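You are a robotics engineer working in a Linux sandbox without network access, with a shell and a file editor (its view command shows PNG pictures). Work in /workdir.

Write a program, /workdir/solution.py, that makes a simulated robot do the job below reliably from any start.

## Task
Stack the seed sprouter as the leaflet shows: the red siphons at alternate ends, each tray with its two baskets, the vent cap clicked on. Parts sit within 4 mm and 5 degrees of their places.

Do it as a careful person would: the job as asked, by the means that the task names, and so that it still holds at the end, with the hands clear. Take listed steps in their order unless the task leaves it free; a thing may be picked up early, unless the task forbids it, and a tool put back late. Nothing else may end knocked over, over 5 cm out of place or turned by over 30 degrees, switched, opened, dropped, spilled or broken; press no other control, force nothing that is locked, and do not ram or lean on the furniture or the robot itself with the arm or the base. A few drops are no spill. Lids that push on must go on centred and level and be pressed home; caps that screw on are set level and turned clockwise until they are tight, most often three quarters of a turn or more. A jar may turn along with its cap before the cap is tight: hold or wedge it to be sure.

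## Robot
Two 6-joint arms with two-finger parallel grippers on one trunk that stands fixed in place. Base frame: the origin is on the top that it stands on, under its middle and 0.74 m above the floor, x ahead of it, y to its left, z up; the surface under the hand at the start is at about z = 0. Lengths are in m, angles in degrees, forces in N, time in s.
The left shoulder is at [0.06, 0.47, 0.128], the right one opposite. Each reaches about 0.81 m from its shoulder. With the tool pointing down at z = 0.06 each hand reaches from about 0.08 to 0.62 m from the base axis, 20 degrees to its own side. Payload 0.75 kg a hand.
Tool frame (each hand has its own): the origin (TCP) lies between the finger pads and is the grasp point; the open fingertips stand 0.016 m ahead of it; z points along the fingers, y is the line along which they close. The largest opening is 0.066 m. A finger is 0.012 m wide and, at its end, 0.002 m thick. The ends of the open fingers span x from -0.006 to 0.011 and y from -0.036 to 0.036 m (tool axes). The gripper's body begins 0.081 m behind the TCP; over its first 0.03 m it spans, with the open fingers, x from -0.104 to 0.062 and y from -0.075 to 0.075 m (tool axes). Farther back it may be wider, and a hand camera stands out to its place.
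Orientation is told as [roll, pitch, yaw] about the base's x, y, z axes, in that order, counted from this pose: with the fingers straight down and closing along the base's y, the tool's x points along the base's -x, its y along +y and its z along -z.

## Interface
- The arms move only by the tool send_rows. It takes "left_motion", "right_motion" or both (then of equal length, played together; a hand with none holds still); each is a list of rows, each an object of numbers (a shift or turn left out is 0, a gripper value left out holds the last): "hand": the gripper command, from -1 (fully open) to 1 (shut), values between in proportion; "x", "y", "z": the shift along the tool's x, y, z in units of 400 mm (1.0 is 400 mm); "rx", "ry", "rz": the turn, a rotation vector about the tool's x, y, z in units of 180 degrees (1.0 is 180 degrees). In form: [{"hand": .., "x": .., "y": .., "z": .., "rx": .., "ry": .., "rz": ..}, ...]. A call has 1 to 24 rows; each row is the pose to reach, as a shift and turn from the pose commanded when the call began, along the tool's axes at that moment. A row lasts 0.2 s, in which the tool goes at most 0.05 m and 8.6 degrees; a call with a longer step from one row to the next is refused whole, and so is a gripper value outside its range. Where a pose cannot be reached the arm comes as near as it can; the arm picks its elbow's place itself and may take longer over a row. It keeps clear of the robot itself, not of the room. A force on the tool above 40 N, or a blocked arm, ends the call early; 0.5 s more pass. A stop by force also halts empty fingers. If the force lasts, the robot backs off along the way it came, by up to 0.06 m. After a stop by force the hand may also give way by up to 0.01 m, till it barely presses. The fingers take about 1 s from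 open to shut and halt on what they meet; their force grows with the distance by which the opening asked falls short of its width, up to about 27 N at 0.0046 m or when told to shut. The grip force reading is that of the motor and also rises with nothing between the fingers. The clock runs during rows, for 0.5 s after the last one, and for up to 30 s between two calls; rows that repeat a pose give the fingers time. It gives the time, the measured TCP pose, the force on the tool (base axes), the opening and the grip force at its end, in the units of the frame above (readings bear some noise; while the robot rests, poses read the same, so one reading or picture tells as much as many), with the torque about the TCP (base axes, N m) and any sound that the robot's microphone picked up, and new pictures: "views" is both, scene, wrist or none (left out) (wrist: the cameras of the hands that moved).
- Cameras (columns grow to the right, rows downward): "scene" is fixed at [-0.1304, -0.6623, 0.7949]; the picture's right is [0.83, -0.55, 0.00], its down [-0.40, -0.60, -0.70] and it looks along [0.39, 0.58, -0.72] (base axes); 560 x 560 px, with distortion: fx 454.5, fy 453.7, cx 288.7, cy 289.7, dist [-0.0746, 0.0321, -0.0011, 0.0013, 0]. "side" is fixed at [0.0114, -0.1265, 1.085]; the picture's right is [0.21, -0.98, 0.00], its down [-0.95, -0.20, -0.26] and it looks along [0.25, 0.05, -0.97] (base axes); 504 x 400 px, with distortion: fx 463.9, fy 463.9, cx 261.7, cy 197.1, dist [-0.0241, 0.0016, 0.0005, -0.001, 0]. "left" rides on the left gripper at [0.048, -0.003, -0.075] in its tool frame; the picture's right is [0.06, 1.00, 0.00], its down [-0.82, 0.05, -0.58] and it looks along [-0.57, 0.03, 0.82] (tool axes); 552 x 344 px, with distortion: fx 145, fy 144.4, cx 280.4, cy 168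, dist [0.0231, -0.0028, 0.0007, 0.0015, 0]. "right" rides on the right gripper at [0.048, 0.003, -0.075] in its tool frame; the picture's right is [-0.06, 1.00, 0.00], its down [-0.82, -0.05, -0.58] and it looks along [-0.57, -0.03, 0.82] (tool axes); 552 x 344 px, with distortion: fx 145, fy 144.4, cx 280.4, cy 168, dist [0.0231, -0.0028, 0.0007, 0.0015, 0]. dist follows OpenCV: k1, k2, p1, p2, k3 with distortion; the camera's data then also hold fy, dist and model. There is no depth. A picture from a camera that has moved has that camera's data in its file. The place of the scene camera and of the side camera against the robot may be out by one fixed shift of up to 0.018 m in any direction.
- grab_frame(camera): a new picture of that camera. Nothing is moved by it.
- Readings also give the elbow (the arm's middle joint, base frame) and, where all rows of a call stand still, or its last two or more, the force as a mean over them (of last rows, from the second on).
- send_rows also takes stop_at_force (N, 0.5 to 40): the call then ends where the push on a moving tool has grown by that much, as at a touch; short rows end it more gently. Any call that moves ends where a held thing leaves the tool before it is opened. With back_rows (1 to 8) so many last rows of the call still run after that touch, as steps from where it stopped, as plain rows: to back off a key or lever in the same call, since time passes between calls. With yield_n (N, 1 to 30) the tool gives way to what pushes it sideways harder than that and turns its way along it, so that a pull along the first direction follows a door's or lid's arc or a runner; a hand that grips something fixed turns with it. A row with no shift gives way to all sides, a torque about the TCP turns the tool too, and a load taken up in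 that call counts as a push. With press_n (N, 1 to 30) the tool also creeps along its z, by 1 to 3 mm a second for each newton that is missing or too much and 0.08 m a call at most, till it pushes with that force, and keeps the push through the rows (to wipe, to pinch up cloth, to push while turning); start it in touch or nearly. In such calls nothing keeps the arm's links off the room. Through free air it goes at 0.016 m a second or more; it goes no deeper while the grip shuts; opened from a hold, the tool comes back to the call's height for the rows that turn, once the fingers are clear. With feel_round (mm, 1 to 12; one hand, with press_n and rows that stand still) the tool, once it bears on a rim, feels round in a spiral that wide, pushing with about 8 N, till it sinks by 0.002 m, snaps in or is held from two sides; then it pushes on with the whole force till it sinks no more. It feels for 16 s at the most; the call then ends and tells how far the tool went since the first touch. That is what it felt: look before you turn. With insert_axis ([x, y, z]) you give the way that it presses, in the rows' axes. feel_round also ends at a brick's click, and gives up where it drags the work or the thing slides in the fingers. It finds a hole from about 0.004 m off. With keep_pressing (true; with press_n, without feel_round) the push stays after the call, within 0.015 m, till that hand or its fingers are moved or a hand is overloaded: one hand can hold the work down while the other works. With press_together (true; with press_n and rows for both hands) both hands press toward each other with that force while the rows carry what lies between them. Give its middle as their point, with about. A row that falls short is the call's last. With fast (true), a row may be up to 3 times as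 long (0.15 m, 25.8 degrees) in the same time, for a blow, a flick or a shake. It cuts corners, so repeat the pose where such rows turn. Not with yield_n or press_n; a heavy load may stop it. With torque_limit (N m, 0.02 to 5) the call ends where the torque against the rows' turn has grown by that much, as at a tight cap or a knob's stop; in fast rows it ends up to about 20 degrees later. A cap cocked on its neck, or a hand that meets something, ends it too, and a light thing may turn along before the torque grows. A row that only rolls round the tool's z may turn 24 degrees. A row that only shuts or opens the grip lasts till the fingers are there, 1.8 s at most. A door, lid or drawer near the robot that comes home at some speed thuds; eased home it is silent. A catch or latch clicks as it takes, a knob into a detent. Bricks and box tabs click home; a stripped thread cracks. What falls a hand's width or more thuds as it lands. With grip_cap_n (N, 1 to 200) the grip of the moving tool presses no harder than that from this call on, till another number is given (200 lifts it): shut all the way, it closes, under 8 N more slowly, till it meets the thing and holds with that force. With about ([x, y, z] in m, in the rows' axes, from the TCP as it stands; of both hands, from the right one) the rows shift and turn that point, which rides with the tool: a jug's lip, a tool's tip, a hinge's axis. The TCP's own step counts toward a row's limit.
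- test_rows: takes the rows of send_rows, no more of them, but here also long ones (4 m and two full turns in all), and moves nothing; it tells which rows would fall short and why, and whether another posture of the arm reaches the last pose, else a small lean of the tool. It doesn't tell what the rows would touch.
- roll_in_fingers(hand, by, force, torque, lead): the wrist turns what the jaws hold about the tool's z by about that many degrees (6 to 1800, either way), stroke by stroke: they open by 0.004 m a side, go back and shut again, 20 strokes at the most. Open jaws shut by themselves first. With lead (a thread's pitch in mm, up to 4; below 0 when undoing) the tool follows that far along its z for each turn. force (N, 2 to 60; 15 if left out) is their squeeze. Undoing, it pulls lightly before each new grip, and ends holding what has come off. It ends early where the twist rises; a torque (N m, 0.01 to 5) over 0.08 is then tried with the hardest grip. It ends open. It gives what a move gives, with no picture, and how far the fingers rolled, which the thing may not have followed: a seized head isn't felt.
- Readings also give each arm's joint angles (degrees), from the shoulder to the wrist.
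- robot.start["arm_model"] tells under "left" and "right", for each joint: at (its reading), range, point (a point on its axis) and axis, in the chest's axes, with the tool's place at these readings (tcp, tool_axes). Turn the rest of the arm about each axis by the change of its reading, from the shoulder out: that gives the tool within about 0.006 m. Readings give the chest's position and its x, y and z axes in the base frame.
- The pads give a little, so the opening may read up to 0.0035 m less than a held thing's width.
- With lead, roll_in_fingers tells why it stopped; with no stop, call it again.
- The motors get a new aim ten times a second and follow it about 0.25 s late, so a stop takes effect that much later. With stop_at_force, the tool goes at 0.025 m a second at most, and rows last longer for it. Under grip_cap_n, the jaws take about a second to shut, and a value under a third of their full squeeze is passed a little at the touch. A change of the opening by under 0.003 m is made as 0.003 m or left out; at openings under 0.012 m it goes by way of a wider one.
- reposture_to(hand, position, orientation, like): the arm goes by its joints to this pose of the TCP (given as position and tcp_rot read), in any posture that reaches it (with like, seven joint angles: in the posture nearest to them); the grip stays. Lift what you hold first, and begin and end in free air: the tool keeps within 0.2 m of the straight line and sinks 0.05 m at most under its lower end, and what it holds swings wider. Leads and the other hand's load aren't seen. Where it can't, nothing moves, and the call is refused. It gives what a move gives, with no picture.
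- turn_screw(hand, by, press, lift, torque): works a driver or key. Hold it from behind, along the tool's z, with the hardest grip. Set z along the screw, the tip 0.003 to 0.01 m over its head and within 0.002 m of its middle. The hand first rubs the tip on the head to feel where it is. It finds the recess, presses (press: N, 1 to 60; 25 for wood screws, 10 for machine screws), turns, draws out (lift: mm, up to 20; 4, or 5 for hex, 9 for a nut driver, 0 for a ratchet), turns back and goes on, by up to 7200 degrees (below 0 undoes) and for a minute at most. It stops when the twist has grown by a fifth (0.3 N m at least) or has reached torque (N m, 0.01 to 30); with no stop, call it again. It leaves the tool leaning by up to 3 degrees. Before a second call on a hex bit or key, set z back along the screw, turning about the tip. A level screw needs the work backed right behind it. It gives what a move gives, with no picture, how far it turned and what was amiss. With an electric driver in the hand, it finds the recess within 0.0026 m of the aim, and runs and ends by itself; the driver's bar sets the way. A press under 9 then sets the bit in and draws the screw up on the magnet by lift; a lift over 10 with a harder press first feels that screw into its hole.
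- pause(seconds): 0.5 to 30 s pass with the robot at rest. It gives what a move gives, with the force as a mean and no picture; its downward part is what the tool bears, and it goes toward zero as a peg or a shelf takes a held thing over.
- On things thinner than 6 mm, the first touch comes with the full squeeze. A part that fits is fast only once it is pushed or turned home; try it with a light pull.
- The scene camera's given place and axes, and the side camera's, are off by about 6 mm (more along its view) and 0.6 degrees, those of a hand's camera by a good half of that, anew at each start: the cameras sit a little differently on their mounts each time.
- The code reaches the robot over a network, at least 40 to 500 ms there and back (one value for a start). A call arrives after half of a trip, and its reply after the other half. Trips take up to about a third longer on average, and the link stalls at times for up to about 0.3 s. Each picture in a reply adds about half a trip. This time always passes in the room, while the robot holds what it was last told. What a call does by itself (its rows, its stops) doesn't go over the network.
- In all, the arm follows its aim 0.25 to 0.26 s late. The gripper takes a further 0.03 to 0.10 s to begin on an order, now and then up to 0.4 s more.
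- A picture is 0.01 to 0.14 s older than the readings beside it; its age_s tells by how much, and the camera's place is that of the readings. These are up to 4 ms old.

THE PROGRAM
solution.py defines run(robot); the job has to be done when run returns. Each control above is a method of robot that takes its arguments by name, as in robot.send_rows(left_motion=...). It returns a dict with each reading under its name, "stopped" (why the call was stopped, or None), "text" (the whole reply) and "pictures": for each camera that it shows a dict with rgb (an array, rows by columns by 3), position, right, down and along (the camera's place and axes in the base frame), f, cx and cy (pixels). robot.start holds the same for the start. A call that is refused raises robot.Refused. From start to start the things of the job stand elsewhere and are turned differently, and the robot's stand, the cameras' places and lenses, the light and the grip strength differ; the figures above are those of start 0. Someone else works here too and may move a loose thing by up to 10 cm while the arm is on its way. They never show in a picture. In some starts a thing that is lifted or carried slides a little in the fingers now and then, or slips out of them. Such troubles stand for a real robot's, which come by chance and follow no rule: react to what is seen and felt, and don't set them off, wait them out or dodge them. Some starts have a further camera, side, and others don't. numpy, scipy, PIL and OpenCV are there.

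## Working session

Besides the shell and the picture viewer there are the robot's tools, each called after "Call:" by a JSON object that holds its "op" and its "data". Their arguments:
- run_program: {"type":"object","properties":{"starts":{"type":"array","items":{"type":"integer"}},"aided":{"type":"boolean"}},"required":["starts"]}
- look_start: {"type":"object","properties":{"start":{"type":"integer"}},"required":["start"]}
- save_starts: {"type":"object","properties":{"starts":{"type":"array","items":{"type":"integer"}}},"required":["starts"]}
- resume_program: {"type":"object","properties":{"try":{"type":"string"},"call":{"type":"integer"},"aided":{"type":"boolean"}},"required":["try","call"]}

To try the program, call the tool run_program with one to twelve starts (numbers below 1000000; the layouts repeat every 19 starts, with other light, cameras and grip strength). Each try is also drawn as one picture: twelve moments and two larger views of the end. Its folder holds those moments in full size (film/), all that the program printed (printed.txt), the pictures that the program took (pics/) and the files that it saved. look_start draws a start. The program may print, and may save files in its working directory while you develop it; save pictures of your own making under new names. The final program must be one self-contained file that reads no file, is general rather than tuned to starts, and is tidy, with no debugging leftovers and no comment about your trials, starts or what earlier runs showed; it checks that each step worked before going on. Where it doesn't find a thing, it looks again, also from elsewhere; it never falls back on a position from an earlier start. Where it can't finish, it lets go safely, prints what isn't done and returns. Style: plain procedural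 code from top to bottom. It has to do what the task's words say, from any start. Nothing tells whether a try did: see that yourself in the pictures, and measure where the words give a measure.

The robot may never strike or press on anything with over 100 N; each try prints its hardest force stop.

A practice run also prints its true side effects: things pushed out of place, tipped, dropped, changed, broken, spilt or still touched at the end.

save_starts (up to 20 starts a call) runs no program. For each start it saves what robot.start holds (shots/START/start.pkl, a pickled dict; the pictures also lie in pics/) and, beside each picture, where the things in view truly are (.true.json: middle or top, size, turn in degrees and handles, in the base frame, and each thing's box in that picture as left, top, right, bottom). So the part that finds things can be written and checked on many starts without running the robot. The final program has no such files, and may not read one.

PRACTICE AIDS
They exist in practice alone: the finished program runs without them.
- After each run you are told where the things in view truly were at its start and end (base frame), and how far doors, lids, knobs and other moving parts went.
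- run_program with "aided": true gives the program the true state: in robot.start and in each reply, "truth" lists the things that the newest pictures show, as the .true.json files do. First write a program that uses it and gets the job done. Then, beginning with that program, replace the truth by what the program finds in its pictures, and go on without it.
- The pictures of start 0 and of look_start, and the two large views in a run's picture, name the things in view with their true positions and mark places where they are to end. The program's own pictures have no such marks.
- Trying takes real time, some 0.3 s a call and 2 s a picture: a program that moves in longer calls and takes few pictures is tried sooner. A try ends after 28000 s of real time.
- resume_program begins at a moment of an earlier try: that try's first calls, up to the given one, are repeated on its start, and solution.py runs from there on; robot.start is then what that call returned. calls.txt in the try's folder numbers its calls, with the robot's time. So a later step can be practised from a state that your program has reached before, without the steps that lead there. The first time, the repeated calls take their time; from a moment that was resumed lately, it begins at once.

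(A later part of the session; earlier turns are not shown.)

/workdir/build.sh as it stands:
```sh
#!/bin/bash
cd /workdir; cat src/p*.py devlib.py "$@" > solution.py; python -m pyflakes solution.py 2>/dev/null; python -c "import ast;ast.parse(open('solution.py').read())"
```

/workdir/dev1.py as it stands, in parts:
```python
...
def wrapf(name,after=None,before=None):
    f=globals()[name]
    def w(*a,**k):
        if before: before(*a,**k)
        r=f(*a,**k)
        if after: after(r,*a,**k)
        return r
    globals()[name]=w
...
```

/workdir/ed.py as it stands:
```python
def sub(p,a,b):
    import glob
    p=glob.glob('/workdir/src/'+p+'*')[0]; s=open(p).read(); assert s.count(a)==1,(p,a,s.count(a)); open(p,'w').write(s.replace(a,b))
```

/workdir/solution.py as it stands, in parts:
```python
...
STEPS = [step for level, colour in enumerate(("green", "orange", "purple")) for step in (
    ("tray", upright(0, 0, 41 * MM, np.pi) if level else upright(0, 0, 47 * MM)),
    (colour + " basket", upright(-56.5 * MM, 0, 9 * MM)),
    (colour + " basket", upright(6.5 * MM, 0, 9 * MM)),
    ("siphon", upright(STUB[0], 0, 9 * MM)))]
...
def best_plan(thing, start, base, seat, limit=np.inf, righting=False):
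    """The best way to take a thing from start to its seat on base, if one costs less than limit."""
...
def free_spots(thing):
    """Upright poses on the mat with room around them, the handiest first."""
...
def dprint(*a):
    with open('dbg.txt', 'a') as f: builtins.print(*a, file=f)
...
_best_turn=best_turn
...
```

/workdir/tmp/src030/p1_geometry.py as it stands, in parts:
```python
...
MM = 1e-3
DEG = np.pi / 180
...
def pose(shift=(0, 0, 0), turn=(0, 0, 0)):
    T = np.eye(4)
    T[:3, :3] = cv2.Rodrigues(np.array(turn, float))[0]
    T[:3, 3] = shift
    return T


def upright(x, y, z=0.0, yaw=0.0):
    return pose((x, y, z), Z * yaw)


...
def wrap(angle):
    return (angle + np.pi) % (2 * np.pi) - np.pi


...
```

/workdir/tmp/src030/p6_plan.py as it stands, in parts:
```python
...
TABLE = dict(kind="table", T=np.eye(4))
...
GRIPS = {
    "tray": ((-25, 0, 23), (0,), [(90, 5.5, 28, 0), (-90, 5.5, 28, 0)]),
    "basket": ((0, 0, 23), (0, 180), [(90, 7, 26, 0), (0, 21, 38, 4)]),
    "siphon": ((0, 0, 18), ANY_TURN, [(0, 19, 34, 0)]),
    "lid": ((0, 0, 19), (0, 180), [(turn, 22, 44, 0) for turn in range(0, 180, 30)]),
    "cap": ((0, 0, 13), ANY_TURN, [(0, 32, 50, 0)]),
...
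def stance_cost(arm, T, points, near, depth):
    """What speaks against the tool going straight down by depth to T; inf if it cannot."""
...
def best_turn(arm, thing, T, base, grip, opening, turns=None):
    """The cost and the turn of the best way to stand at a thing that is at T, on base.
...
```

```bash
cd /workdir; f=$(find runs/030_start92 -name dbg.txt); sed -n '21,41p;122,144p;207,236p' $f | cut -c1-260
```

```text
PICK green basket (basket)  [0.4, 0.185, 0.0] left 90 0 cost 3.0 call 66 t 146.9
   look 69 thing 0.81/0.80 base -   TRUE [0.406, 0.183] yaw 0.0 tilt 0 z [0.0, 0.03]
   look 71 thing 0.96/0.73 base -   TRUE [0.406, 0.183] yaw 0.0 tilt 0 z [0.0, 0.03]
   grip 6.6
   look 74 thing 0.97/0.57 base -   TRUE [0.405, 0.184] yaw -21.0 tilt 0 z [0.0, 0.03]
   look 76 thing 0.92/0.56 base -  d[  0.1   0.4  -0.1 |  0.9  -0.1   0.0] TRUE [0.405, 0.184] yaw -21.0 tilt 0 z [0.059, 0.09]
   SKEW -20.000000000000004
  PLACE on tray call 76
   look 78 thing 0.98/0.57 base 1.00/0.21 rel[  2.0  -0.7  59.1 | -0.3  -0.0  -0.2] d[  0.3   0.1   0.2 | -0.3   0.0   0.1] TRUE [0.31, 0.077] yaw -90.0 tilt 2 z [0.114, 0.147]
  LOWER nudge [0. 0. 0.]
   look 80 thing 0.98/0.56 base 0.99/0.21 rel[  0.6   0.5  44.1 |  0.2  -0.0   0.3] d[  0.1   0.0   0.1 | -0.1   0.0   0.0] TRUE [0.311, 0.078] yaw -90.0 tilt 1 z [0.099, 0.131]
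   settle 1 [ -0.2   0.3  -1.2 | -0.7  -0.3  -0.3] -> [  0.2  -0.2  -0.4 |  0.0  -0.0   0.1]
   dip 82 rel[ -0.9   0.1  30.2 | -0.4   0.6  -0.0] lag 0.2 F [-1.7, 4.9, -0.1]
   step 83 rel[  0.5   0.2  23.7 | -0.2  -0.0  -0.0] lag 1.7 F [3.9, -6.6, 3.0]
   step 84 rel[ -0.8  -0.0  13.0 | -0.1  -0.0   0.0] lag -1.0 F [1.4, -1.7, 3.9]
   step 85 rel[ -0.8   0.1   5.4 | -0.1  -0.0   0.0] lag -0.6 F [1.9, -1.8, 3.8]
   step 86 rel[  1.0   1.2   0.3 |  0.2  -0.3   0.2] lag 2.3 F [2.6, -3.3, 10.7]
   step 87 rel[ -0.2   0.4   0.7 | -0.0  -0.1   0.1] lag 3.7 F [-3.7, 3.8, -1.8]
   look 88 thing 1.00/0.56 base 1.00/0.17 rel[ -0.5   0.1   0.7 | -0.4   0.0   0.2] d[  0.1  -0.2  -0.2 | -0.4   0.0   0.1] TRUE [0.311, 0.08] yaw -90.0 tilt 1 z [0.056, 0.088]
   look 91 thing 1.00/0.74 base 1.00/0.35 rel[ -0.2  -0.2  -1.0 | -1.0   0.1   0.3]  TRUE [0.311, 0.079] yaw -90.0 tilt 0 z [0.056, 0.086]
  DONE green basket True
PICK orange basket (basket)  [0.426, -0.026, -0.0] right 0 0 cost 7.3 call 213 t 416.9
   look 219 thing 0.79/0.85 base -   TRUE [0.431, -0.027] yaw 0.0 tilt 0 z [0.0, 0.03]
   look 221 thing 0.85/0.73 base -   TRUE [0.431, -0.027] yaw 0.0 tilt 0 z [0.0, 0.03]
   settle 1 [  2.0   1.5   3.8 |  0.1   0.0   0.3] -> [  1.1   0.3   2.3 |  0.3  -0.1   0.3]
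   settle 4 [  1.0   0.3   2.4 |  0.6   0.1   0.2] -> [ -0.4   0.1   3.6 |  0.4   0.4  -0.3]
   grip 22.0
   look 229 thing 0.98/0.62 base -   TRUE [0.431, -0.026] yaw 0.0 tilt 0 z [0.0, 0.03]
   look 231 thing 1.00/0.61 base -  d[ -0.1   0.2   0.1 | -0.4   1.5  -0.6] TRUE [0.431, -0.025] yaw 0.0 tilt 1 z [0.069, 0.101]
   SKEW 20.000000000000004
  PLACE on tray call 231
   look 234 thing 0.38/0.61 base 0.56/0.30 rel[  0.2  -0.1  61.3 | -0.2  -0.1  -0.1] d[ -0.0   0.0   0.0 |  0.0   0.0   0.0] TRUE [0.31, -0.032] yaw 90.0 tilt 2 z [0.157, 0.189]
  LOWER nudge [0. 0. 0.]
   look 236 thing 0.39/0.62 base 0.53/0.29 rel[  0.5  -0.6  44.1 | -0.2   0.1   0.0] d[ -0.0   0.0   0.0 |  0.0   0.0   0.0] TRUE [0.311, -0.032] yaw 91.0 tilt 2 z [0.14, 0.172]
   settle 4 [ -0.5  -0.5  -1.1 |  0.8  -0.2  -0.0] -> [  0.2  -0.2   2.0 |  0.1   0.2  -0.1]
   dip 241 rel[  0.3   0.2  31.3 | -0.1   0.4   0.0] lag 1.3 F [0.9, -0.5, 4.4]
   step 242 rel[ -0.7  -0.0  22.6 |  0.1   0.5   0.0] lag 0.6 F [1.7, 3.0, 1.8]
   step 243 rel[ -0.6  -0.5  15.5 | -0.1   0.3   0.4] lag 1.5 F [4.4, 6.7, 2.9]
   step 244 rel[ -0.5   0.1   8.7 |  0.1   0.0   0.1] lag 2.7 F [3.6, 6.6, 4.2]
   step 245 rel[ -0.1   0.3  -0.2 | -0.1  -0.2   0.0] lag 1.8 F [-0.1, 0.1, 11.2]
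   step 246 rel[ -0.0   0.3  -0.1 | -0.1  -0.2   0.0] lag 2.9 F [-1.1, -2.1, 8.0]
   look 247 thing 1.00/0.62 base 0.52/0.36 rel[  0.3   0.7  -0.5 |  0.1  -0.5  -0.1] d[  0.3   0.6  -0.4 |  0.2  -0.3  -0.0] TRUE [0.31, -0.032] yaw 90.0 tilt 0 z [0.097, 0.127]
   look 250 thing 0.92/0.82 base 0.65/0.46 rel[  0.4   2.8  -1.5 |  0.3   0.5   0.0]  TRUE [0.308, -0.034] yaw 90.0 tilt 0 z [0.097, 0.127]
  DONE orange basket True
PICK purple basket (basket)  [0.382, -0.135, 0.0] right 0 -24 cost 8.1 call 343 t 654.1
   look 347 thing 1.00/0.68 base -   TRUE [0.385, -0.136] yaw -90.0 tilt 0 z [0.0, 0.03]
   look 349 thing 1.00/0.68 base -   TRUE [0.385, -0.136] yaw -90.0 tilt 0 z [0.0, 0.03]
   settle 1 [  1.5   0.7   1.5 |  0.3  -0.3  -0.1] -> [  1.0   0.1   1.5 |  0.3  -0.1  -0.1]
   settle 1 [  1.2  -0.3   0.8 |  0.1  -0.0  -0.1] -> [ -0.6  -0.6   0.9 |  0.1   0.5  -0.2]
   grip 22.0
   look 354 thing 1.00/0.62 base -   TRUE [0.386, -0.136] yaw -90.0 tilt 0 z [0.0, 0.03]
   look 356 thing 1.00/0.62 base -  d[  0.1  -0.1   0.3 |  0.1  -0.5  -0.1] TRUE [0.388, -0.136] yaw -90.0 tilt 0 z [0.06, 0.09]
   SKEW 20.000000000000004
  PLACE on tray call 356
   look 358 thing 1.00/0.62 base 1.00/0.39 rel[-17.5  11.2  62.6 | -0.3  -0.4   0.2] d[  0.0   0.3  -0.2 |  0.0  -0.1  -0.0] TRUE [0.299, 0.062] yaw -90.0 tilt 1 z [0.2, 0.231]
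  LOWER nudge [0. 0. 0.]
   look 360 thing 0.95/0.63 base 0.99/0.38 rel[ -9.6   6.5  39.8 | -0.0   0.3   0.3] d[ -0.0   0.1  -0.1 | -0.0  -0.1   0.1] TRUE [0.304, 0.07] yaw -90.0 tilt 1 z [0.177, 0.208]
PRINT 360 the right arm does not reach; trying again
  PLACE on table call 362
   look 364 thing 0.95/0.62 base - rel[ -0.1   0.2  56.3 | -0.1   0.6  -0.0] d[ -0.0  -0.1  -0.1 | -0.1   0.2  -0.0] TRUE [0.103, 0.15] yaw -90.0 tilt 1 z [0.057, 0.089]
  LOWER nudge [0. 0. 0.]
   look 366 thing 0.95/0.62 base - rel[ -1.1   1.0   5.1 | -0.0   0.5   0.0] d[ -0.0  -0.0   0.0 | -0.0   0.1   0.0] TRUE [0.102, 0.149] yaw -90.0 tilt 1 z [0.006, 0.037]
   settle 8 [  1.1   2.4   1.0 |  1.1  -0.0  -0.0] -> [  0.4   0.7   1.3 | -0.2  -0.3   0.2]
   dip 375 rel[ -1.0   1.0  -1.4 |  0.5  -0.2  -0.1] lag 2.6 F [-1.9, -16.5, 2.4]
   look 376 thing 0.87/0.62 base - rel[ -0.9   1.0  -1.4 |  0.5  -0.2  -0.1] d[ -0.1  -0.1   0.0 | -0.0   0.1   0.0] TRUE [0.102, 0.149] yaw -90.0 tilt 0 z [0.0, 0.03]
  DONE purple basket False
PICK purple basket (basket)  [0.099, 0.149, 0.0] left 90 0 cost 3.0 call 378 t 721.9
   look 384 thing 0.93/0.76 base -   TRUE [0.102, 0.149] yaw -90.0 tilt 0 z [0.0, 0.03]
   look 386 thing 0.96/0.69 base -   TRUE [0.102, 0.149] yaw -90.0 tilt 0 z [0.0, 0.03]
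   settle 1 [  1.2   0.9  -0.2 |  0.1  -0.1   0.1] -> [  0.6   1.4  -0.1 |  0.2   0.0   0.1]
   settle 1 [ -1.4   0.8  -0.7 |  0.1   0.2  -0.2] -> [ -0.3   0.6  -0.7 |  0.1  -0.2   0.2]
   grip 6.6
   look 391 thing 0.96/0.56 base -   TRUE [0.102, 0.148] yaw -90.0 tilt 0 z [0.0, 0.03]
   look 393 thing 0.96/0.56 base -  d[ -0.0   0.1  -0.0 | -0.2  -0.0  -0.1] TRUE [0.103, 0.148] yaw -90.0 tilt 0 z [0.06, 0.091]
```

```bash
cd /workdir; f=$(find runs/030_start100 -name dbg.txt); sed -n '109,160p;280,300p' $f | cut -c1-300; cat src/p2_arm.py
```

```text
PICK orange basket (basket)  [0.495, -0.066, 0.0] right 90 -8 cost 4.6 call 181 t 409.3
   look 185 thing 0.78/0.79 base -   TRUE [0.494, -0.07] yaw 177.0 tilt 0 z [0.0, 0.03]
   look 187 thing 0.01/0.70 base -   TRUE [0.472, -0.008] yaw 178.0 tilt 0 z [0.0, 0.03]
   FOUND orange basket [('basket', [0.471, -0.005], -1)]
PRINT 187 the orange basket is not where it was; trying again
PICK orange basket (basket)  [0.472, -0.005, -0.0] right 90 24 cost 7.8 call 189 t 430.3
   look 194 thing 0.72/1.00 base -   TRUE [0.472, -0.008] yaw 178.0 tilt 0 z [0.0, 0.03]
   look 196 thing 0.95/0.81 base -   TRUE [0.472, -0.008] yaw 178.0 tilt 0 z [0.0, 0.03]
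   settle 1 [  0.8   0.2   3.2 |  0.2  -0.6  -1.0] -> [ -0.4   0.3  -1.5 | -0.1   0.2  -0.6]
   settle 1 [  0.9  -0.4   0.2 | -0.2  -0.2  -0.1] -> [  0.0   0.3  -1.3 |  0.0  -0.0  -0.1]
   grip 7.0
   look 201 thing 0.99/0.63 base -   TRUE [0.471, -0.009] yaw -163.0 tilt 0 z [0.0, 0.03]
   look 203 thing 0.99/0.62 base -  d[  0.2  -0.2  -0.1 | -0.3  -0.1   0.1] TRUE [0.472, -0.009] yaw -164.0 tilt 0 z [0.06, 0.091]
   SKEW 20.000000000000004
  PLACE on tray call 203
   look 206 thing 0.99/0.63 base 1.00/0.38 rel[  1.1   0.1  60.2 |  0.5  -0.1  -0.1] d[ -0.3  -0.1   0.1 |  0.2  -0.0  -0.1] TRUE [0.329, -0.08] yaw -88.0 tilt 0 z [0.157, 0.187]
  LOWER nudge [0. 0. 0.]
   look 208 thing 0.98/0.64 base 1.00/0.35 rel[ -0.5  -0.7  43.8 | -0.0  -0.0   0.1] d[ -0.2  -0.1   0.0 | -0.1   0.0   0.0] TRUE [0.329, -0.082] yaw -88.0 tilt 0 z [0.14, 0.17]
   settle 2 [ -0.8   0.4  -0.9 |  0.6  -0.6  -0.1] -> [ -0.3   0.0   0.5 | -0.1  -0.1  -0.1]
   dip 211 rel[  0.2  -0.7  30.6 |  0.3   0.3   0.1] lag 0.7 F [-4.6, -4.3, -0.3]
   step 212 rel[ -0.0  -0.6  22.1 |  0.1  -0.2   0.1] lag 0.1 F [14.1, 13.5, 2.8]
   step 213 rel[  0.2  -0.3  15.5 |  0.1  -0.2  -0.0] lag 1.5 F [7.2, 7.2, 3.9]
   step 214 rel[  0.1  -0.3   8.5 | -0.0  -0.3   0.3] lag 2.5 F [7.1, 7.0, 3.1]
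   step 215 rel[  0.5  -0.2   0.3 | -0.1  -0.5  -0.2] lag 2.3 F [11.7, 10.1, 10.9]
   step 216 rel[  0.2   0.3   0.3 | -0.0  -0.5   0.0] lag 3.3 F [-9.7, -8.9, 1.9]
   look 217 thing 0.99/0.62 base 0.94/0.22 rel[  0.0   0.6   0.2 |  0.1  -0.3   0.0] d[  0.0   0.1  -0.1 | -0.0   0.2  -0.0] TRUE [0.329, -0.081] yaw -88.0 tilt 0 z [0.097, 0.127]
   look 220 thing 0.91/1.00 base 1.00/0.53 rel[  0.3   0.5   0.5 |  1.4  -0.2   0.1]  TRUE [0.329, -0.081] yaw -88.0 tilt 0 z [0.097, 0.127]
  DONE orange basket True
PICK orange basket (basket)  [0.587, 0.012, -0.0] left 0 40 cost 13.7 call 220 t 492.4
   look 226 thing 0.90/0.95 base -   TRUE [0.587, 0.006] yaw 167.0 tilt 0 z [0.0, 0.03]
   look 228 thing 0.95/0.94 base -   TRUE [0.587, 0.006] yaw 167.0 tilt 0 z [0.0, 0.03]
   settle 1 [  0.4  -1.4   2.5 | -0.2  -0.3  -0.2] -> [  0.0  -0.0   1.9 |  0.2  -0.2  -0.2]
   grip 22.1
   look 232 thing 0.44/0.69 base -   TRUE [0.587, 0.006] yaw 167.0 tilt 0 z [0.0, 0.03]
   look 234 thing 0.09/0.67 base -  d[  0.0  -0.0  -0.0 |  0.0  -0.0   0.0] TRUE [0.587, 0.007] yaw 167.0 tilt 0 z [0.059, 0.089]
   SKEW -19.99999999999998
  PLACE on tray call 234
   look 236 thing 0.06/0.54 base 1.00/0.14 rel[  0.1   0.6  61.1 |  0.1  -0.3  -0.6] d[  0.0  -0.0  -0.0 |  0.0  -0.0   0.0] TRUE [0.327, -0.019] yaw 112.0 tilt 0 z [0.158, 0.188]
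  LOWER nudge [0. 0. 0.]
   look 238 thing 0.70/0.71 base 1.00/0.14 rel[ -2.3   0.5  42.5 |  5.9   7.5  10.3] SLID[ -3.3   0.6   0.2 |  6.1   7.8  10.5] TRUE [0.328, -0.018] yaw 113.0 tilt 0 z [0.139, 0.169]
   settle 5 [ -2.1   1.9  -1.2 |  7.3  -6.0 -10.2] -> [  0.1  -0.5   1.1 | -0.4  -0.0   0.3]
   dip 244 rel[  0.3  -1.3  34.2 | -0.1  -0.5  -0.3] lag 4.1 F [-6.6, 8.8, 0.3]
   look 245 thing 0.68/0.70 base 1.00/0.21 rel[  1.0  -1.3  34.7 |  0.1  -0.3   0.9] d[  0.2  -0.1   0.3 |  0.3   0.2   1.3] TRUE [0.328, -0.017] yaw 102.0 tilt 10 z [0.123, 0.17]
   look 247 thing 0.67/0.70 base 1.00/0.20 rel[  2.2  -2.9  49.3 | -0.2   0.3   1.9] d[  0.1  -0.2   0.5 | -0.0   0.8   0.9] TRUE [0.329, -0.017] yaw 102.0 tilt 11 z [0.136, 0.184]
  LOWER nudge [-0.07  1.4   0.  ]
   look 249 thing 0.68/0.69 base 1.00/0.20 rel[  0.8   0.2  45.3 | -0.1   0.1   0.3] d[  0.2  -0.1   0.1 | -0.1  -0.3   0.4] TRUE [0.326, -0.019] yaw 100.0 tilt 10 z [0.132, 0.18]
   settle 2 [  0.1   0.8  -2.4 | -0.5  -0.3  -0.3] -> [ -0.4   0.2  -0.4 |  0.2   0.0  -0.1]
   dip 252 rel[  1.1  -1.1  35.0 | -0.0   0.1  -0.3] lag 5.0 F [-7.4, 10.4, 2.2]
   look 253 thing 0.65/0.71 base 1.00/0.22 rel[  1.2  -1.1  35.1 | -0.1   0.1  -0.2] d[  0.1  -0.1   0.1 | -0.0  -0.0   0.2] TRUE [0.327, -0.019] yaw 100.0 tilt 10 z [0.122, 0.17]
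   look 255 thing 0.84/0.71 base 1.00/0.19 rel[  1.8  -1.7  46.7 | -3.0  -3.9   2.7] SLID[  1.4  -0.4  -0.3 | -2.9  -4.1   2.9] TRUE [0.328, -0.02] yaw 100.0 tilt 10 z [0.134, 0.181]
  LOWER nudge [ 0.07 -1.4   0.  ]
   look 257 thing 0.66/0.70 base 0.79/0.15 rel[ -0.6  -1.6  41.3 | -0.4  -0.5   0.3] d[  0.3  -0.1   0.1 | -0.4  -0.3   0.3] TRUE [0.328, -0.021] yaw 97.0 tilt 5 z [0.132, 0.172]
  DONE siphon True
PICK lid (lid)  [0.316, -0.27, 0.0] right 120 -8 cost 0.9 call 434 t 908.3
   look 437 thing 1.00/0.80 base -   TRUE [0.311, -0.272] yaw -93.0 tilt 0 z [0.0, 0.027]
   look 439 thing 1.00/0.76 base -   TRUE [0.311, -0.272] yaw -93.0 tilt 0 z [0.0, 0.027]
   grip 20.8
   look 442 thing 0.97/0.63 base -   TRUE [0.311, -0.271] yaw -92.0 tilt 0 z [0.0, 0.027]
   look 444 thing 1.00/0.63 base -  d[ -0.0  -0.3  -0.2 | -0.2  -0.1  -0.0] TRUE [0.31, -0.271] yaw -93.0 tilt 0 z [0.06, 0.087]
   SKEW 0.0
  PLACE on tray call 444
   !! call 445 send_rows ['heard: thud', 'stopped in row 5 (right hand): the held thing left the tool; the commanded pose is now the measured one']
PRINT 445 the right arm was stopped on its way; trying again
   look 450 thing 1.00/0.63 base 0.14/0.10 rel[286.3 -87.0 -76.0 |-16.6  26.1 -171.6]  TRUE [0.311, -0.274] yaw -101.0 tilt 0 z [0.0, 0.027]
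   FOUND lid [('lid', [0.316, -0.27], 80)]
PICK lid (lid)  [0.315, -0.271, -0.0] right 120 -8 cost 0.9 call 450 t 939.2
   look 453 thing 0.99/0.80 base -   TRUE [0.311, -0.274] yaw -101.0 tilt 0 z [0.0, 0.027]
   look 455 thing 1.00/0.76 base -   TRUE [0.311, -0.274] yaw -101.0 tilt 0 z [0.0, 0.027]
   grip 20.8
   look 458 thing 1.00/0.63 base -   TRUE [0.31, -0.273] yaw -101.0 tilt 0 z [0.0, 0.027]
   look 460 thing 1.00/0.63 base -  d[  0.0  -0.2  -0.2 | -0.3  -0.1  -0.1] TRUE [0.312, -0.273] yaw -101.0 tilt 0 z [0.06, 0.088]
   SKEW 0.0
  PLACE on tray call 460
# ---------------------------------------------------------------- the arms

# Joints: waist, shoulder, elbow, forearm roll, wrist pitch, wrist roll; all 0 points straight up.
AXES = (Z, Y, Y, Z, Y, Z)
DOWN = np.diag([-1.0, 1.0, -1.0])
OPEN = 0.066
ARMS = {}


def make_arm(start, name):
    model = start["arm_model"][name]
    points = np.array(model["point"] + [model["tcp"]]) + start["chest position"]
    upper, fore, hand = (norm(points[b] - points[a]) for a, b in ((1, 3), (3, 5), (5, 7)))
    arm = dict(name=name, side=np.sign(points[1, 1]), shoulder=points[1], held=None,
               offsets=(0, 0, upper, fore, 0, 0), lengths=(upper, fore, hand),
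               trim=np.zeros((2, 6)), synced=False, resting=False, snapped=False, plan=None)
    take_readings(arm, start)
    arm["mount"] = inv(arm["read"]) @ camera_pose(start["pictures"][name])
    errors = [spread(4, 4, 1.0, 0.1)]
    for axis, offset in zip(AXES, (1.5, 2, 2, 2.5, 2.5, 3)):
        errors.append(np.diag(np.r_[np.full(3, 0.6 * MM), (0.2 + axis * offset) * DEG]) ** 2)
    errors += [spread(3, 3, 0.4, 0.4), spread(0, 0, 0, 0)]
    arm["errors"] = [add_node({}, np.eye(4), cov) for cov in errors]
    # The joints' errors largely cancel at the fingertips.
    frames = chain(arm, arm["q"])
    jacobian = np.zeros((3, len(FILTER["cov"])))
    for node, frame in zip(arm["errors"], frames[:7]):
        jacobian[:, node["at"]] = adjoint(inv(frames[7]) @ frame)[:3]
    narrow_filter(jacobian, np.eye(3) * (5 * MM) ** 2)
    return arm


def chain(arm, q, true=True):
    """The frames of the base, the six links and the tool: as they truly lie, or as read."""
    errors = [node["T"] for node in arm["errors"]] if true else [np.eye(4)] * 7
    frames = [pose(arm["shoulder"]) @ errors[0]]
    for axis, offset, angle, error in zip(AXES, arm["offsets"], q, errors[1:]):
        frames.append(frames[-1] @ pose(Z * offset, axis * angle) @ error)
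    return frames + [frames[-1] @ pose(Z * arm["lengths"][2])]


def tool_pose(arm):
    return chain(arm, arm["q"])[-1]


def model_joints(arm, T):
    """The joints of the error-free arm for a tool pose; stretched if it is out of reach."""
    upper, fore, hand = arm["lengths"]
    wrist = T[:3, 3] - hand * T[:3, 2] - arm["shoulder"]
    bend = np.arccos(np.clip((wrist @ wrist - upper ** 2 - fore ** 2) / (2 * upper * fore), -1, 1))
    waist = np.arctan2(wrist[1], wrist[0])
    lean = np.arctan2(norm(wrist[:2]), wrist[2])
    lean -= np.arctan2(fore * np.sin(bend), upper + fore * np.cos(bend))
    R = (pose(turn=Z * waist) @ pose(turn=Y * (lean + bend)))[:3, :3].T @ T[:3, :3]
    return np.array([waist, lean, bend, np.arctan2(R[1, 2], R[0, 2]),
                     np.arccos(np.clip(R[2, 2], -1, 1)), np.arctan2(R[2, 1], -R[2, 0])])


def true_joints(arm, T, rounds):
    """The readings at which the tool truly stands at T."""
    aim = T
    q = model_joints(arm, aim)
    for _ in range(rounds):
        aim = chain(arm, q, true=False)[-1] @ inv(chain(arm, q)[-1]) @ T
        q = model_joints(arm, aim)
    return q


def joints_for(arm, T, rounds=3):
    q = true_joints(arm, T, rounds)
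    return q if room_in_joints(q) > 0 else None


def reach(arm, T):
    q = joints_for(arm, T)
    if q is None:
        raise Trouble(f"the {arm['name']} arm does not reach")
    return q


def room_in_joints(q):
    low = np.array([-140, -50, 14, -120, 15, -171]) * DEG
    high = np.array([140, 78, 155, 120, 122, 171]) * DEG
    return min((q - low).min(), (high - q).min())


def take_readings(arm, reply):
    name = arm["name"]
    arm["read"] = pose(reply[name + "_position"])
    turn = Rotation.from_euler("xyz", reply[name + "_tcp_rot"], degrees=True)
    arm["read"][:3, :3] = turn.as_matrix() @ DOWN
    arm["q"] = model_joints(arm, arm["read"])
    arm["width"], arm["push"] = reply[name + "_width"], reply[name + "_force"][2]
    arm["snapped"] |= "snap" in str(reply.get("heard"))


def lead(arm, q, way):
    """How far each joint's command has to lie from it to move it up (way 1), down (-1) or not (0)."""
    out = arm["lengths"][0] * np.sin(q[1]) + arm["lengths"][1] * np.sin(q[1] + q[2])
    up = np.array([0.1, 0.3 - 1.2 * out, 0, 0.15, 0.15, 0.12]) * DEG + arm["trim"][0]
    down = np.array([-0.1, -0.15 - 5 * out, -0.8, -0.15, -0.3, -0.2]) * DEG + arm["trim"][1]
    return (up + down) / 2 + way * (up - down) / 2


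def reposture(robot, arm, q):
    """Goes to the joints q by a command that does not depend on the one before."""
    order = q + lead(arm, q, np.sign(q - arm["q"]))
    T = chain(arm, order, true=False)[-1]
    angles = Rotation.from_matrix(T[:3, :3] @ DOWN).as_euler("xyz", degrees=True)
    reply = robot.reposture_to(hand=arm["name"], position=T[:3, 3].tolist(),
                               orientation=angles.tolist())
    take_readings(arm, reply)
    arm.update(order=order, synced=not reply["stopped"])


def send(robot, arm, orders):
    """Commands the joints orders, one a row."""
    for first in range(0, len(orders), 24):
        part = orders[first:first + 24]
        base = inv(chain(arm, arm["order"], true=False)[-1])
        steps = [twist(base @ chain(arm, q, true=False)[-1]) / np.repeat([0.4, np.pi], 3)
                 for q in part]
        rows = [dict(zip(("x", "y", "z", "rx", "ry", "rz"), step.tolist())) for step in steps]
        reply = robot.send_rows(**{arm["name"] + "_motion": rows})
        take_readings(arm, reply)
        arm["order"] = part[-1]
        if reply["stopped"] or "out of reach" in reply["text"]:
            arm.update(order=arm["q"], synced=False)
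            raise Trouble(f"the {arm['name']} arm was stopped on its way")


def follow(robot, arm, path, step=40 * MM, learn=True):
    """Moves through the joint readings in path, at most step a row.

    A joint that is to stand still is commanded to the middle of its friction, where it sticks best.
    """
    orders, before = [arm["order"]], arm["q"]
    for q in path:
        way = np.sign(q - before) * (abs(q - before) > 1e-5)
        begin, end = before + lead(arm, before, way), q + lead(arm, q, way)
        count = rows_needed(arm, before, q, step)
        for order in np.linspace(begin, end, count + 1)[1:]:
            parts = rows_needed(arm, orders[-1], order, 48 * MM, 8.4 * DEG)
            orders += list(np.linspace(orders[-1], order, parts + 1)[1:])
        before = q
    send(robot, arm, orders[1:] + orders[-1:])
    if learn:
        missing = np.clip(path[-1] - arm["q"], -0.6 * DEG, 0.6 * DEG)
        arm["trim"] += 0.3 * missing * [way > 0, way < 0]


def rows_needed(arm, a, b, step, turn=7 * DEG):
    tools = [chain(arm, a + (b - a) * s, true=False)[-1] for s in np.linspace(0, 1, 5)]
    moves = [twist(inv(p) @ q) for p, q in zip(tools, tools[1:])]
    return 1 + int(4 * max(max(norm(m[:3]) / step, norm(m[3:]) / turn) for m in moves))


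def set_grip(robot, arm, width):
    """Opens the fingers to width; 0 shuts them on what lies between."""
    row = dict(hand=float(np.clip(1 - 2 * width / OPEN, -1, 1)))
    take_readings(arm, robot.send_rows(**{arm["name"] + "_motion": [row]}))
```

```bash
cd /workdir; cat > /tmp/e1.py <<'EOF'
from ed import sub
sub('p6','''    """The cost and the turn of the best way to stand at a thing that is at T, on base.

    As a last resort a basket on the mat is taken askew; it then turns in the closing fingers.
    """
''','''    """The cost and the turn of the best way to stand at a thing that is at T, on base."""
''')
sub('p6','''    options = [(0, turn) for turn in turns or GRIPS[thing["kind"]][1]]
    if base is TABLE and thing["kind"] == "basket":
        options += [(10, turn) for turn in (20, -20, 160, -160)]
    best = (np.inf, 0)
    for cost, turn in options:
        if best[0] > cost:
            tool = T @ upright(0, 0, 0, turn * DEG) @ grip
            best = min(best, (cost + stance_cost(arm, tool, fingers, near, depth), turn * DEG))
''','''    best = (np.inf, 0)
    for turn in turns or GRIPS[thing["kind"]][1]:
        if best[0] > 0:
            tool = T @ upright(0, 0, 0, turn * DEG) @ grip
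            best = min(best, (stance_cost(arm, tool, fingers, near, depth), turn * DEG))
''')
sub('p6','''    plan = None
    for pitch in np.array([0, 8, -8, 16, -16, 24, -24, 32, -32, 40, -40, 46, -46, 52]) * DEG:
        for spin, thickness, opening, grip_cost in grips:
''','''    grips = [(grip, 0) for grip in grips]
    if thing["kind"] == "basket" and origin is TABLE:
        # As a last resort its tab is taken askew; it then turns in the closing fingers.
        grips += [(grips[0][0], skew * DEG) for skew in (20, -20)]
    plan = None
    for pitch in np.array(PITCHES) * DEG:
        for (spin, thickness, opening, grip_cost), skew in grips:
''')
sub('p6','''                cost = grip_cost + (pitch / (16 * DEG)) ** 2
''','''                cost = grip_cost + (pitch / (16 * DEG)) ** 2 + 10 * bool(skew)
''')
sub('p6','''                pick_cost, a = best_turn(arm, thing, start, origin, grip, opening * MM)
''','''                pick_cost, a = best_turn(arm, thing, start @ upright(0, 0, 0, skew), origin, grip, opening * MM)
''')
sub('p6','''                    skew = wrap(2 * a) / 2 * (thing["kind"] == "basket")
                    plan = dict(arm=arm, thing=thing, grip=upright(0, 0, 0, a) @ grip, base=base,
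                                seat=seat @ upright(0, 0, 0, b) @ tipped @ upright(0, 0, 0, skew - a),
''','''                    plan = dict(arm=arm, thing=thing, grip=upright(0, 0, 0, skew + a) @ grip, base=base,
                                seat=seat @ upright(0, 0, 0, b) @ tipped @ upright(0, 0, 0, -a),
''')
sub('p6','''PAD = pose(''','''PITCHES = [0, 8, -8, 16, -16, 24, -24, 32, -32, 40, -40, 46, -46, 52]
PAD = pose(''')
EOF
PYTHONPATH=. python /tmp/e1.py; sed -n 1,125p src/p6_plan.py | sed -n '75,125p'; grep -n "wrap(" src/*.py; sed -n 60,200p src/p1_geometry.py
```

```text
    """The cost and the turn of the best way to stand at a thing that is at T, on base."""
    near = [dict(thing, T=T), thing] if base is TABLE else [base, thing] + stacked()
    fingers, depth = finger_points(opening), depth_of(thing, base)
    best = (np.inf, 0)
    for turn in turns or GRIPS[thing["kind"]][1]:
        if best[0] > 0:
            tool = T @ upright(0, 0, 0, turn * DEG) @ grip
            best = min(best, (stance_cost(arm, tool, fingers, near, depth), turn * DEG))
    return best


def righted(thing):
    """The pose of a fallen thing on a spot of the mat, once it is a quarter turn nearer to upright."""
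    T = pose(turn=-Y * np.pi / 2) @ pose(-thing["body"]["middle"])
    return raised(T, -apply(T, thing["body"]["corners"])[:, 2].min())


def best_plan(thing, start, base, seat, limit=np.inf, righting=False):
    """The best way to take a thing from start to its seat on base, if one costs less than limit."""
    point, turns, grips = GRIPS[thing["kind"]]
    tipped, turns = (righted(thing), ANY_TURN) if righting else (np.eye(4), turns)
    origin = thing["base"] if start is thing["T"] else TABLE
    grips = [(grip, 0) for grip in grips]
    if thing["kind"] == "basket" and origin is TABLE:
        # As a last resort its tab is taken askew; it then turns in the closing fingers.
        grips += [(grips[0][0], skew * DEG) for skew in (20, -20)]
    plan = None
    for pitch in np.array(PITCHES) * DEG:
        for (spin, thickness, opening, grip_cost), skew in grips:
            grip = hand_at(*np.array(point) * MM, spin * DEG, pitch) @ inv(PAD)
            for arm in ARMS.values():
                key = (arm["name"], spin, pitch)
                cost = grip_cost + (pitch / (16 * DEG)) ** 2 + 10 * bool(skew)
                cost += sum(4 * (key[0] == old[0]) + 4 * (key == old) for old in thing["tried"])
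                if cost >= limit or tilt_of(tipped @ grip) < 125 * DEG:
                    continue
                pick_cost, a = best_turn(arm, thing, start @ upright(0, 0, 0, skew), origin, grip, opening * MM)
                if cost + pick_cost >= limit:
                    continue
                place_cost, b = best_turn(arm, thing, base["T"] @ seat, base, tipped @ grip, opening * MM, turns)
                if cost + pick_cost + place_cost < limit:
                    limit = cost + pick_cost + place_cost
                    plan = dict(arm=arm, thing=thing, grip=upright(0, 0, 0, skew + a) @ grip, base=base,
                                seat=seat @ upright(0, 0, 0, b) @ tipped @ upright(0, 0, 0, -a),
                                thickness=thickness * MM, opening=opening * MM, cost=limit, key=key,
                                skew=skew, nudge=thing["aim"])
    return plan


def free_spots(thing):
    """Upright poses on the mat with room around them, the handiest first."""
src/p1_geometry.py:64:def wrap(angle):
def tilt_of(T):
    return np.arccos(np.clip(T[2, 2], -1, 1))


def wrap(angle):
    return (angle + np.pi) % (2 * np.pi) - np.pi


def spread(across, up, tilt, yaw):
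    """The covariance of a pose, from deviations in mm and degrees."""
    return np.diag([across * MM, across * MM, up * MM, tilt * DEG, tilt * DEG, yaw * DEG]) ** 2


def ring(length, width, radius, z):
    """A level rectangle with round corners, from measures in mm."""
    points = []
    for k, (sx, sy) in enumerate(((1, 1), (-1, 1), (-1, -1), (1, -1))):
        for a in np.linspace(k, k + 1, 5) * np.pi / 2:
            points.append((sx * (length / 2 - radius) + radius * np.cos(a),
                           sy * (width / 2 - radius) + radius * np.sin(a), z))
    return np.array(points) * MM


def disc(diameter, z):
    a = np.arange(24) * np.pi / 12
    return np.c_[diameter / 2 * np.cos(a), diameter / 2 * np.sin(a), np.full(24, z)] * MM


def solid(*rings):
    """The convex hull of the rings: corners, face planes, and edges with their two faces."""
    corners = np.vstack(rings)
    hull = ConvexHull(corners)
    planes = hull.equations
    edges = [(face[k - 2], face[k - 1], i, beside[k])
             for i, (face, beside) in enumerate(zip(hull.simplices, hull.neighbors))
             for k in range(3)
             if beside[k] > i and planes[i, :3] @ planes[beside[k], :3] < 1 - 1e-7]
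    return dict(corners=corners, planes=planes, edges=np.array(edges),
                faces=np.unique(planes.round(6), axis=0), middle=corners.mean(0))


def outline(shape, eye, step):
    """Points along the outline of a solid seen from eye, with their tangents and normals."""
    front = shape["planes"][:, :3] @ eye + shape["planes"][:, 3] > 0
    edges = shape["edges"][front[shape["edges"][:, 2]] != front[shape["edges"][:, 3]]]
    first = shape["corners"][edges[:, 0]]
    along = shape["corners"][edges[:, 1]] - first
    length = norm(along, axis=1)
    end = np.cumsum(length)
    s = np.arange(step / 2, length.sum(), step)
    k = np.searchsorted(end, s)
    tangent = along[k] / length[k, None]
    points = first[k] + tangent * (length[k] - end[k] + s)[:, None]
    normal = np.cross(tangent, points - eye)
    normal *= np.sign(((points - shape["middle"]) * normal).sum(1))[:, None]
    return points, tangent, normal / (norm(normal, axis=1)[:, None] + 1e-12)


def silhouette(pieces, eye, step):
    """The outline of a thing that is made of several solids."""
    parts = []
    for piece in pieces:
        points, tangent, normal = outline(piece, eye, step)
        clear = np.ones(len(points), bool)
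        for other in pieces:
            if other is not piece:
                clear &= np.isinf(entry(other, eye, points + normal * step / 2))
        parts.append(np.c_[points, tangent, normal][clear])
    return np.hsplit(np.vstack(parts), 3)


def entry(shape, eye, points):
    """Where the rays from eye to the points enter a solid: 1 is at the point, inf is a miss."""
    faces = shape["faces"]
    slope = (points - eye) @ faces[:, :3].T
    t = -(faces[:, :3] @ eye + faces[:, 3]) / np.where(slope == 0, 1e-12, slope)
    enter = np.where(slope < 0, t, -np.inf).max(1)
    leave = np.where(slope >= 0, t, np.inf).min(1)
    return np.where((enter < leave) & (leave > 0), enter, np.inf)


def distance(shape, points):
    """How far points lie outside a solid, at the least."""
    return (points @ shape["faces"][:, :3].T + shape["faces"][:, 3]).max(-1)


# ---------------------------------------------------------------- the parts

# A part's frame stands at the middle of its foot. A tray's stub is at its +x end.
SHAPES = {
    "dish": [solid(ring(175.8, 91.6, 5.7, 51.3), ring(175.8, 92, 5.7, 6)),
             solid(ring(199.5, 116, 14, 9.2), ring(197, 115.5, 14, 1.8))],
    "tray": [solid(ring(175.4, 91.6, 5.7, 45.5), ring(175.4, 91.6, 5.7, 6), ring(168, 84.5, 3, 0))],
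    "lid": [solid(ring(178, 92.1, 6.7, 7), ring(178, 92.1, 6.7, 5), ring(168, 84, 3, 0))],
    "basket": [solid(ring(55.6, 83, 7, 14.5), ring(49.2, 76.2, 3.7, 0.5)),
               solid(ring(6.5, 21, 1, 2), ring(6.5, 21, 1, 30))],
    "siphon": [solid(disc(19, 0), disc(19, 24.5), disc(13.5, 29))],
    "cap": [solid(disc(32.2, 0), disc(31.1, 20))],
}
BODIES = {
    "dish": solid(ring(176, 92, 5.5, 52), ring(200, 116, 12, 9), ring(200, 116, 12, 0)),
    "tray": SHAPES["tray"][0],
    "lid": solid(ring(176, 92, 6.5, 7), ring(176, 92, 6.5, 0), disc(22, 27)),
    "basket": solid(ring(55, 83, 6, 14.5), ring(55, 83, 6, 0), ring(6, 25, 1, 30)),
    "siphon": SHAPES["siphon"][0],
    "cap": SHAPES["cap"][0],
    "leaflet": solid(ring(420, 193, 1, 0), ring(420, 4, 1, 265) + Y * 45 * MM),
    "foot": solid(disc(115, 0), disc(110, 110)),
    "pole": solid(disc(50, 100), disc(50, 700) - X * 0.2),
    "turret": solid(disc(200, 0), disc(200, 25), disc(130, 170)),
}
# For the search: length, width and height of a part's upper and lower edge, in mm.
OUTLINES = {
    "dish": ((175.5, 91.5, 51.5), (199, 116, 5)),
    "tray": ((175.5, 91.5, 45.5), (175.5, 91.5, 4)),
    "lid": ((176, 92, 7), (176, 92, 5)),
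    "basket": ((55, 83, 14.5), (55, 83, 5)),
    "siphon": ((19, 19, 25), (19, 19, 0)),
    "cap": ((32, 32, 20.5), (32, 32, 0)),
}
ROUND = ("siphon", "cap")
# A round part that falls may land on its side or upside down. Each such posture counts as a
# kind of its own; this is the part's pose in it.
FALLEN = {
    "lying siphon": pose(np.array([-14.5, 0, 9.5]) * MM, Y * np.pi / 2),
    "lying cap": pose(np.array([-10, 0, 16]) * MM, Y * np.pi / 2),
    "upturned siphon": pose(Z * 29 * MM, Y * np.pi),
    "upturned cap": pose(Z * 20 * MM, Y * np.pi),
}
BODIES.update({kind: solid(apply(T, BODIES[kind.split()[1]]["corners"])) for kind, T in FALLEN.items()})
SHAPES.update({kind: [BODIES[kind]] for kind in FALLEN})
# Each sort of part: its kind, how many there are, the channel in which it stands out
# from the mat, and its tint (red against green, yellow against blue).
SORTS = {
    "lid": ("lid", 1, "green", (-0.41, 0.26)),
    "orange basket": ("basket", 2, "orange", (0.53, 0.6)),
    "green basket": ("basket", 2, "green", (-0.31, 0.23)),
    "purple basket": ("basket", 2, "purple", (0.33, -0.25)),
    "siphon": ("siphon", 3, "red", (1.2, 0.68)),
    "dish": ("dish", 1, "pale", (0.1, 0.13)),
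    "tray": ("tray", 3, "pale", (0.0, 0.03)),
```

```bash
cd /workdir; grep -n "wrap" tmp/src029/*.py dev*.py sim.py | grep -v wrapf | head; cat > /tmp/e2.py <<'EOF'
from ed import sub
sub('p1','''def wrap(angle):
    return (angle + np.pi) % (2 * np.pi) - np.pi


''','')
EOF
PYTHONPATH=. python /tmp/e2.py
cat > dev10.py <<'EOF'

# experiment: every basket is first moved with a steep pitch (and some askew) to a free spot
_choose=choose; COUNT=[0]; ALL=list(PITCHES); _best_turn=best_turn; ONLY=[None]
def best_turn(arm, thing, T, base, grip, opening, turns=None):
    if ONLY[0] is not None and turns is None and norm(T[:2,3]-thing['T'][:2,3])<1e-6 and (norm(T-thing['T'])>1e-3)!=ONLY[0]: return np.inf,0
    return _best_turn(arm, thing, T, base, grip, opening, turns)
def choose(thing, step):
    if thing['kind']=='basket' and not thing.get('moved') and not thing['tried']:
        COUNT[0]+=1; PITCHES[:]=[52] if COUNT[0]%2 else [46]; ONLY[0]=COUNT[0]%3==0
        plan=None
        for _,spot in zip(range(25),free_spots(thing)):
            plan=best_plan(thing,thing['T'],TABLE,spot,32)
            if plan: break
        PITCHES[:]=ALL; ONLY[0]=None
        if plan: return plan
        thing['moved']=True
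    return _choose(thing, step)
wrapf('pick',lambda r,robot,plan:(dprint('   SKEW',plan['skew']/DEG),plan['thing'].update(moved=True)))
def stack_up(robot): return STEPS
EOF
./build.sh dev1.py dev10.py; cp solution.py tmp/sol031.py; (export OMP_NUM_THREADS=1; nohup python sim.py 1 2 v > tmp/sim1.txt 2>&1; nohup python sim.py 8 9 v > tmp/sim8.txt 2>&1 ) &
sleep 1
```

```text
tmp/src029/p1_geometry.py:64:def wrap(angle):
```

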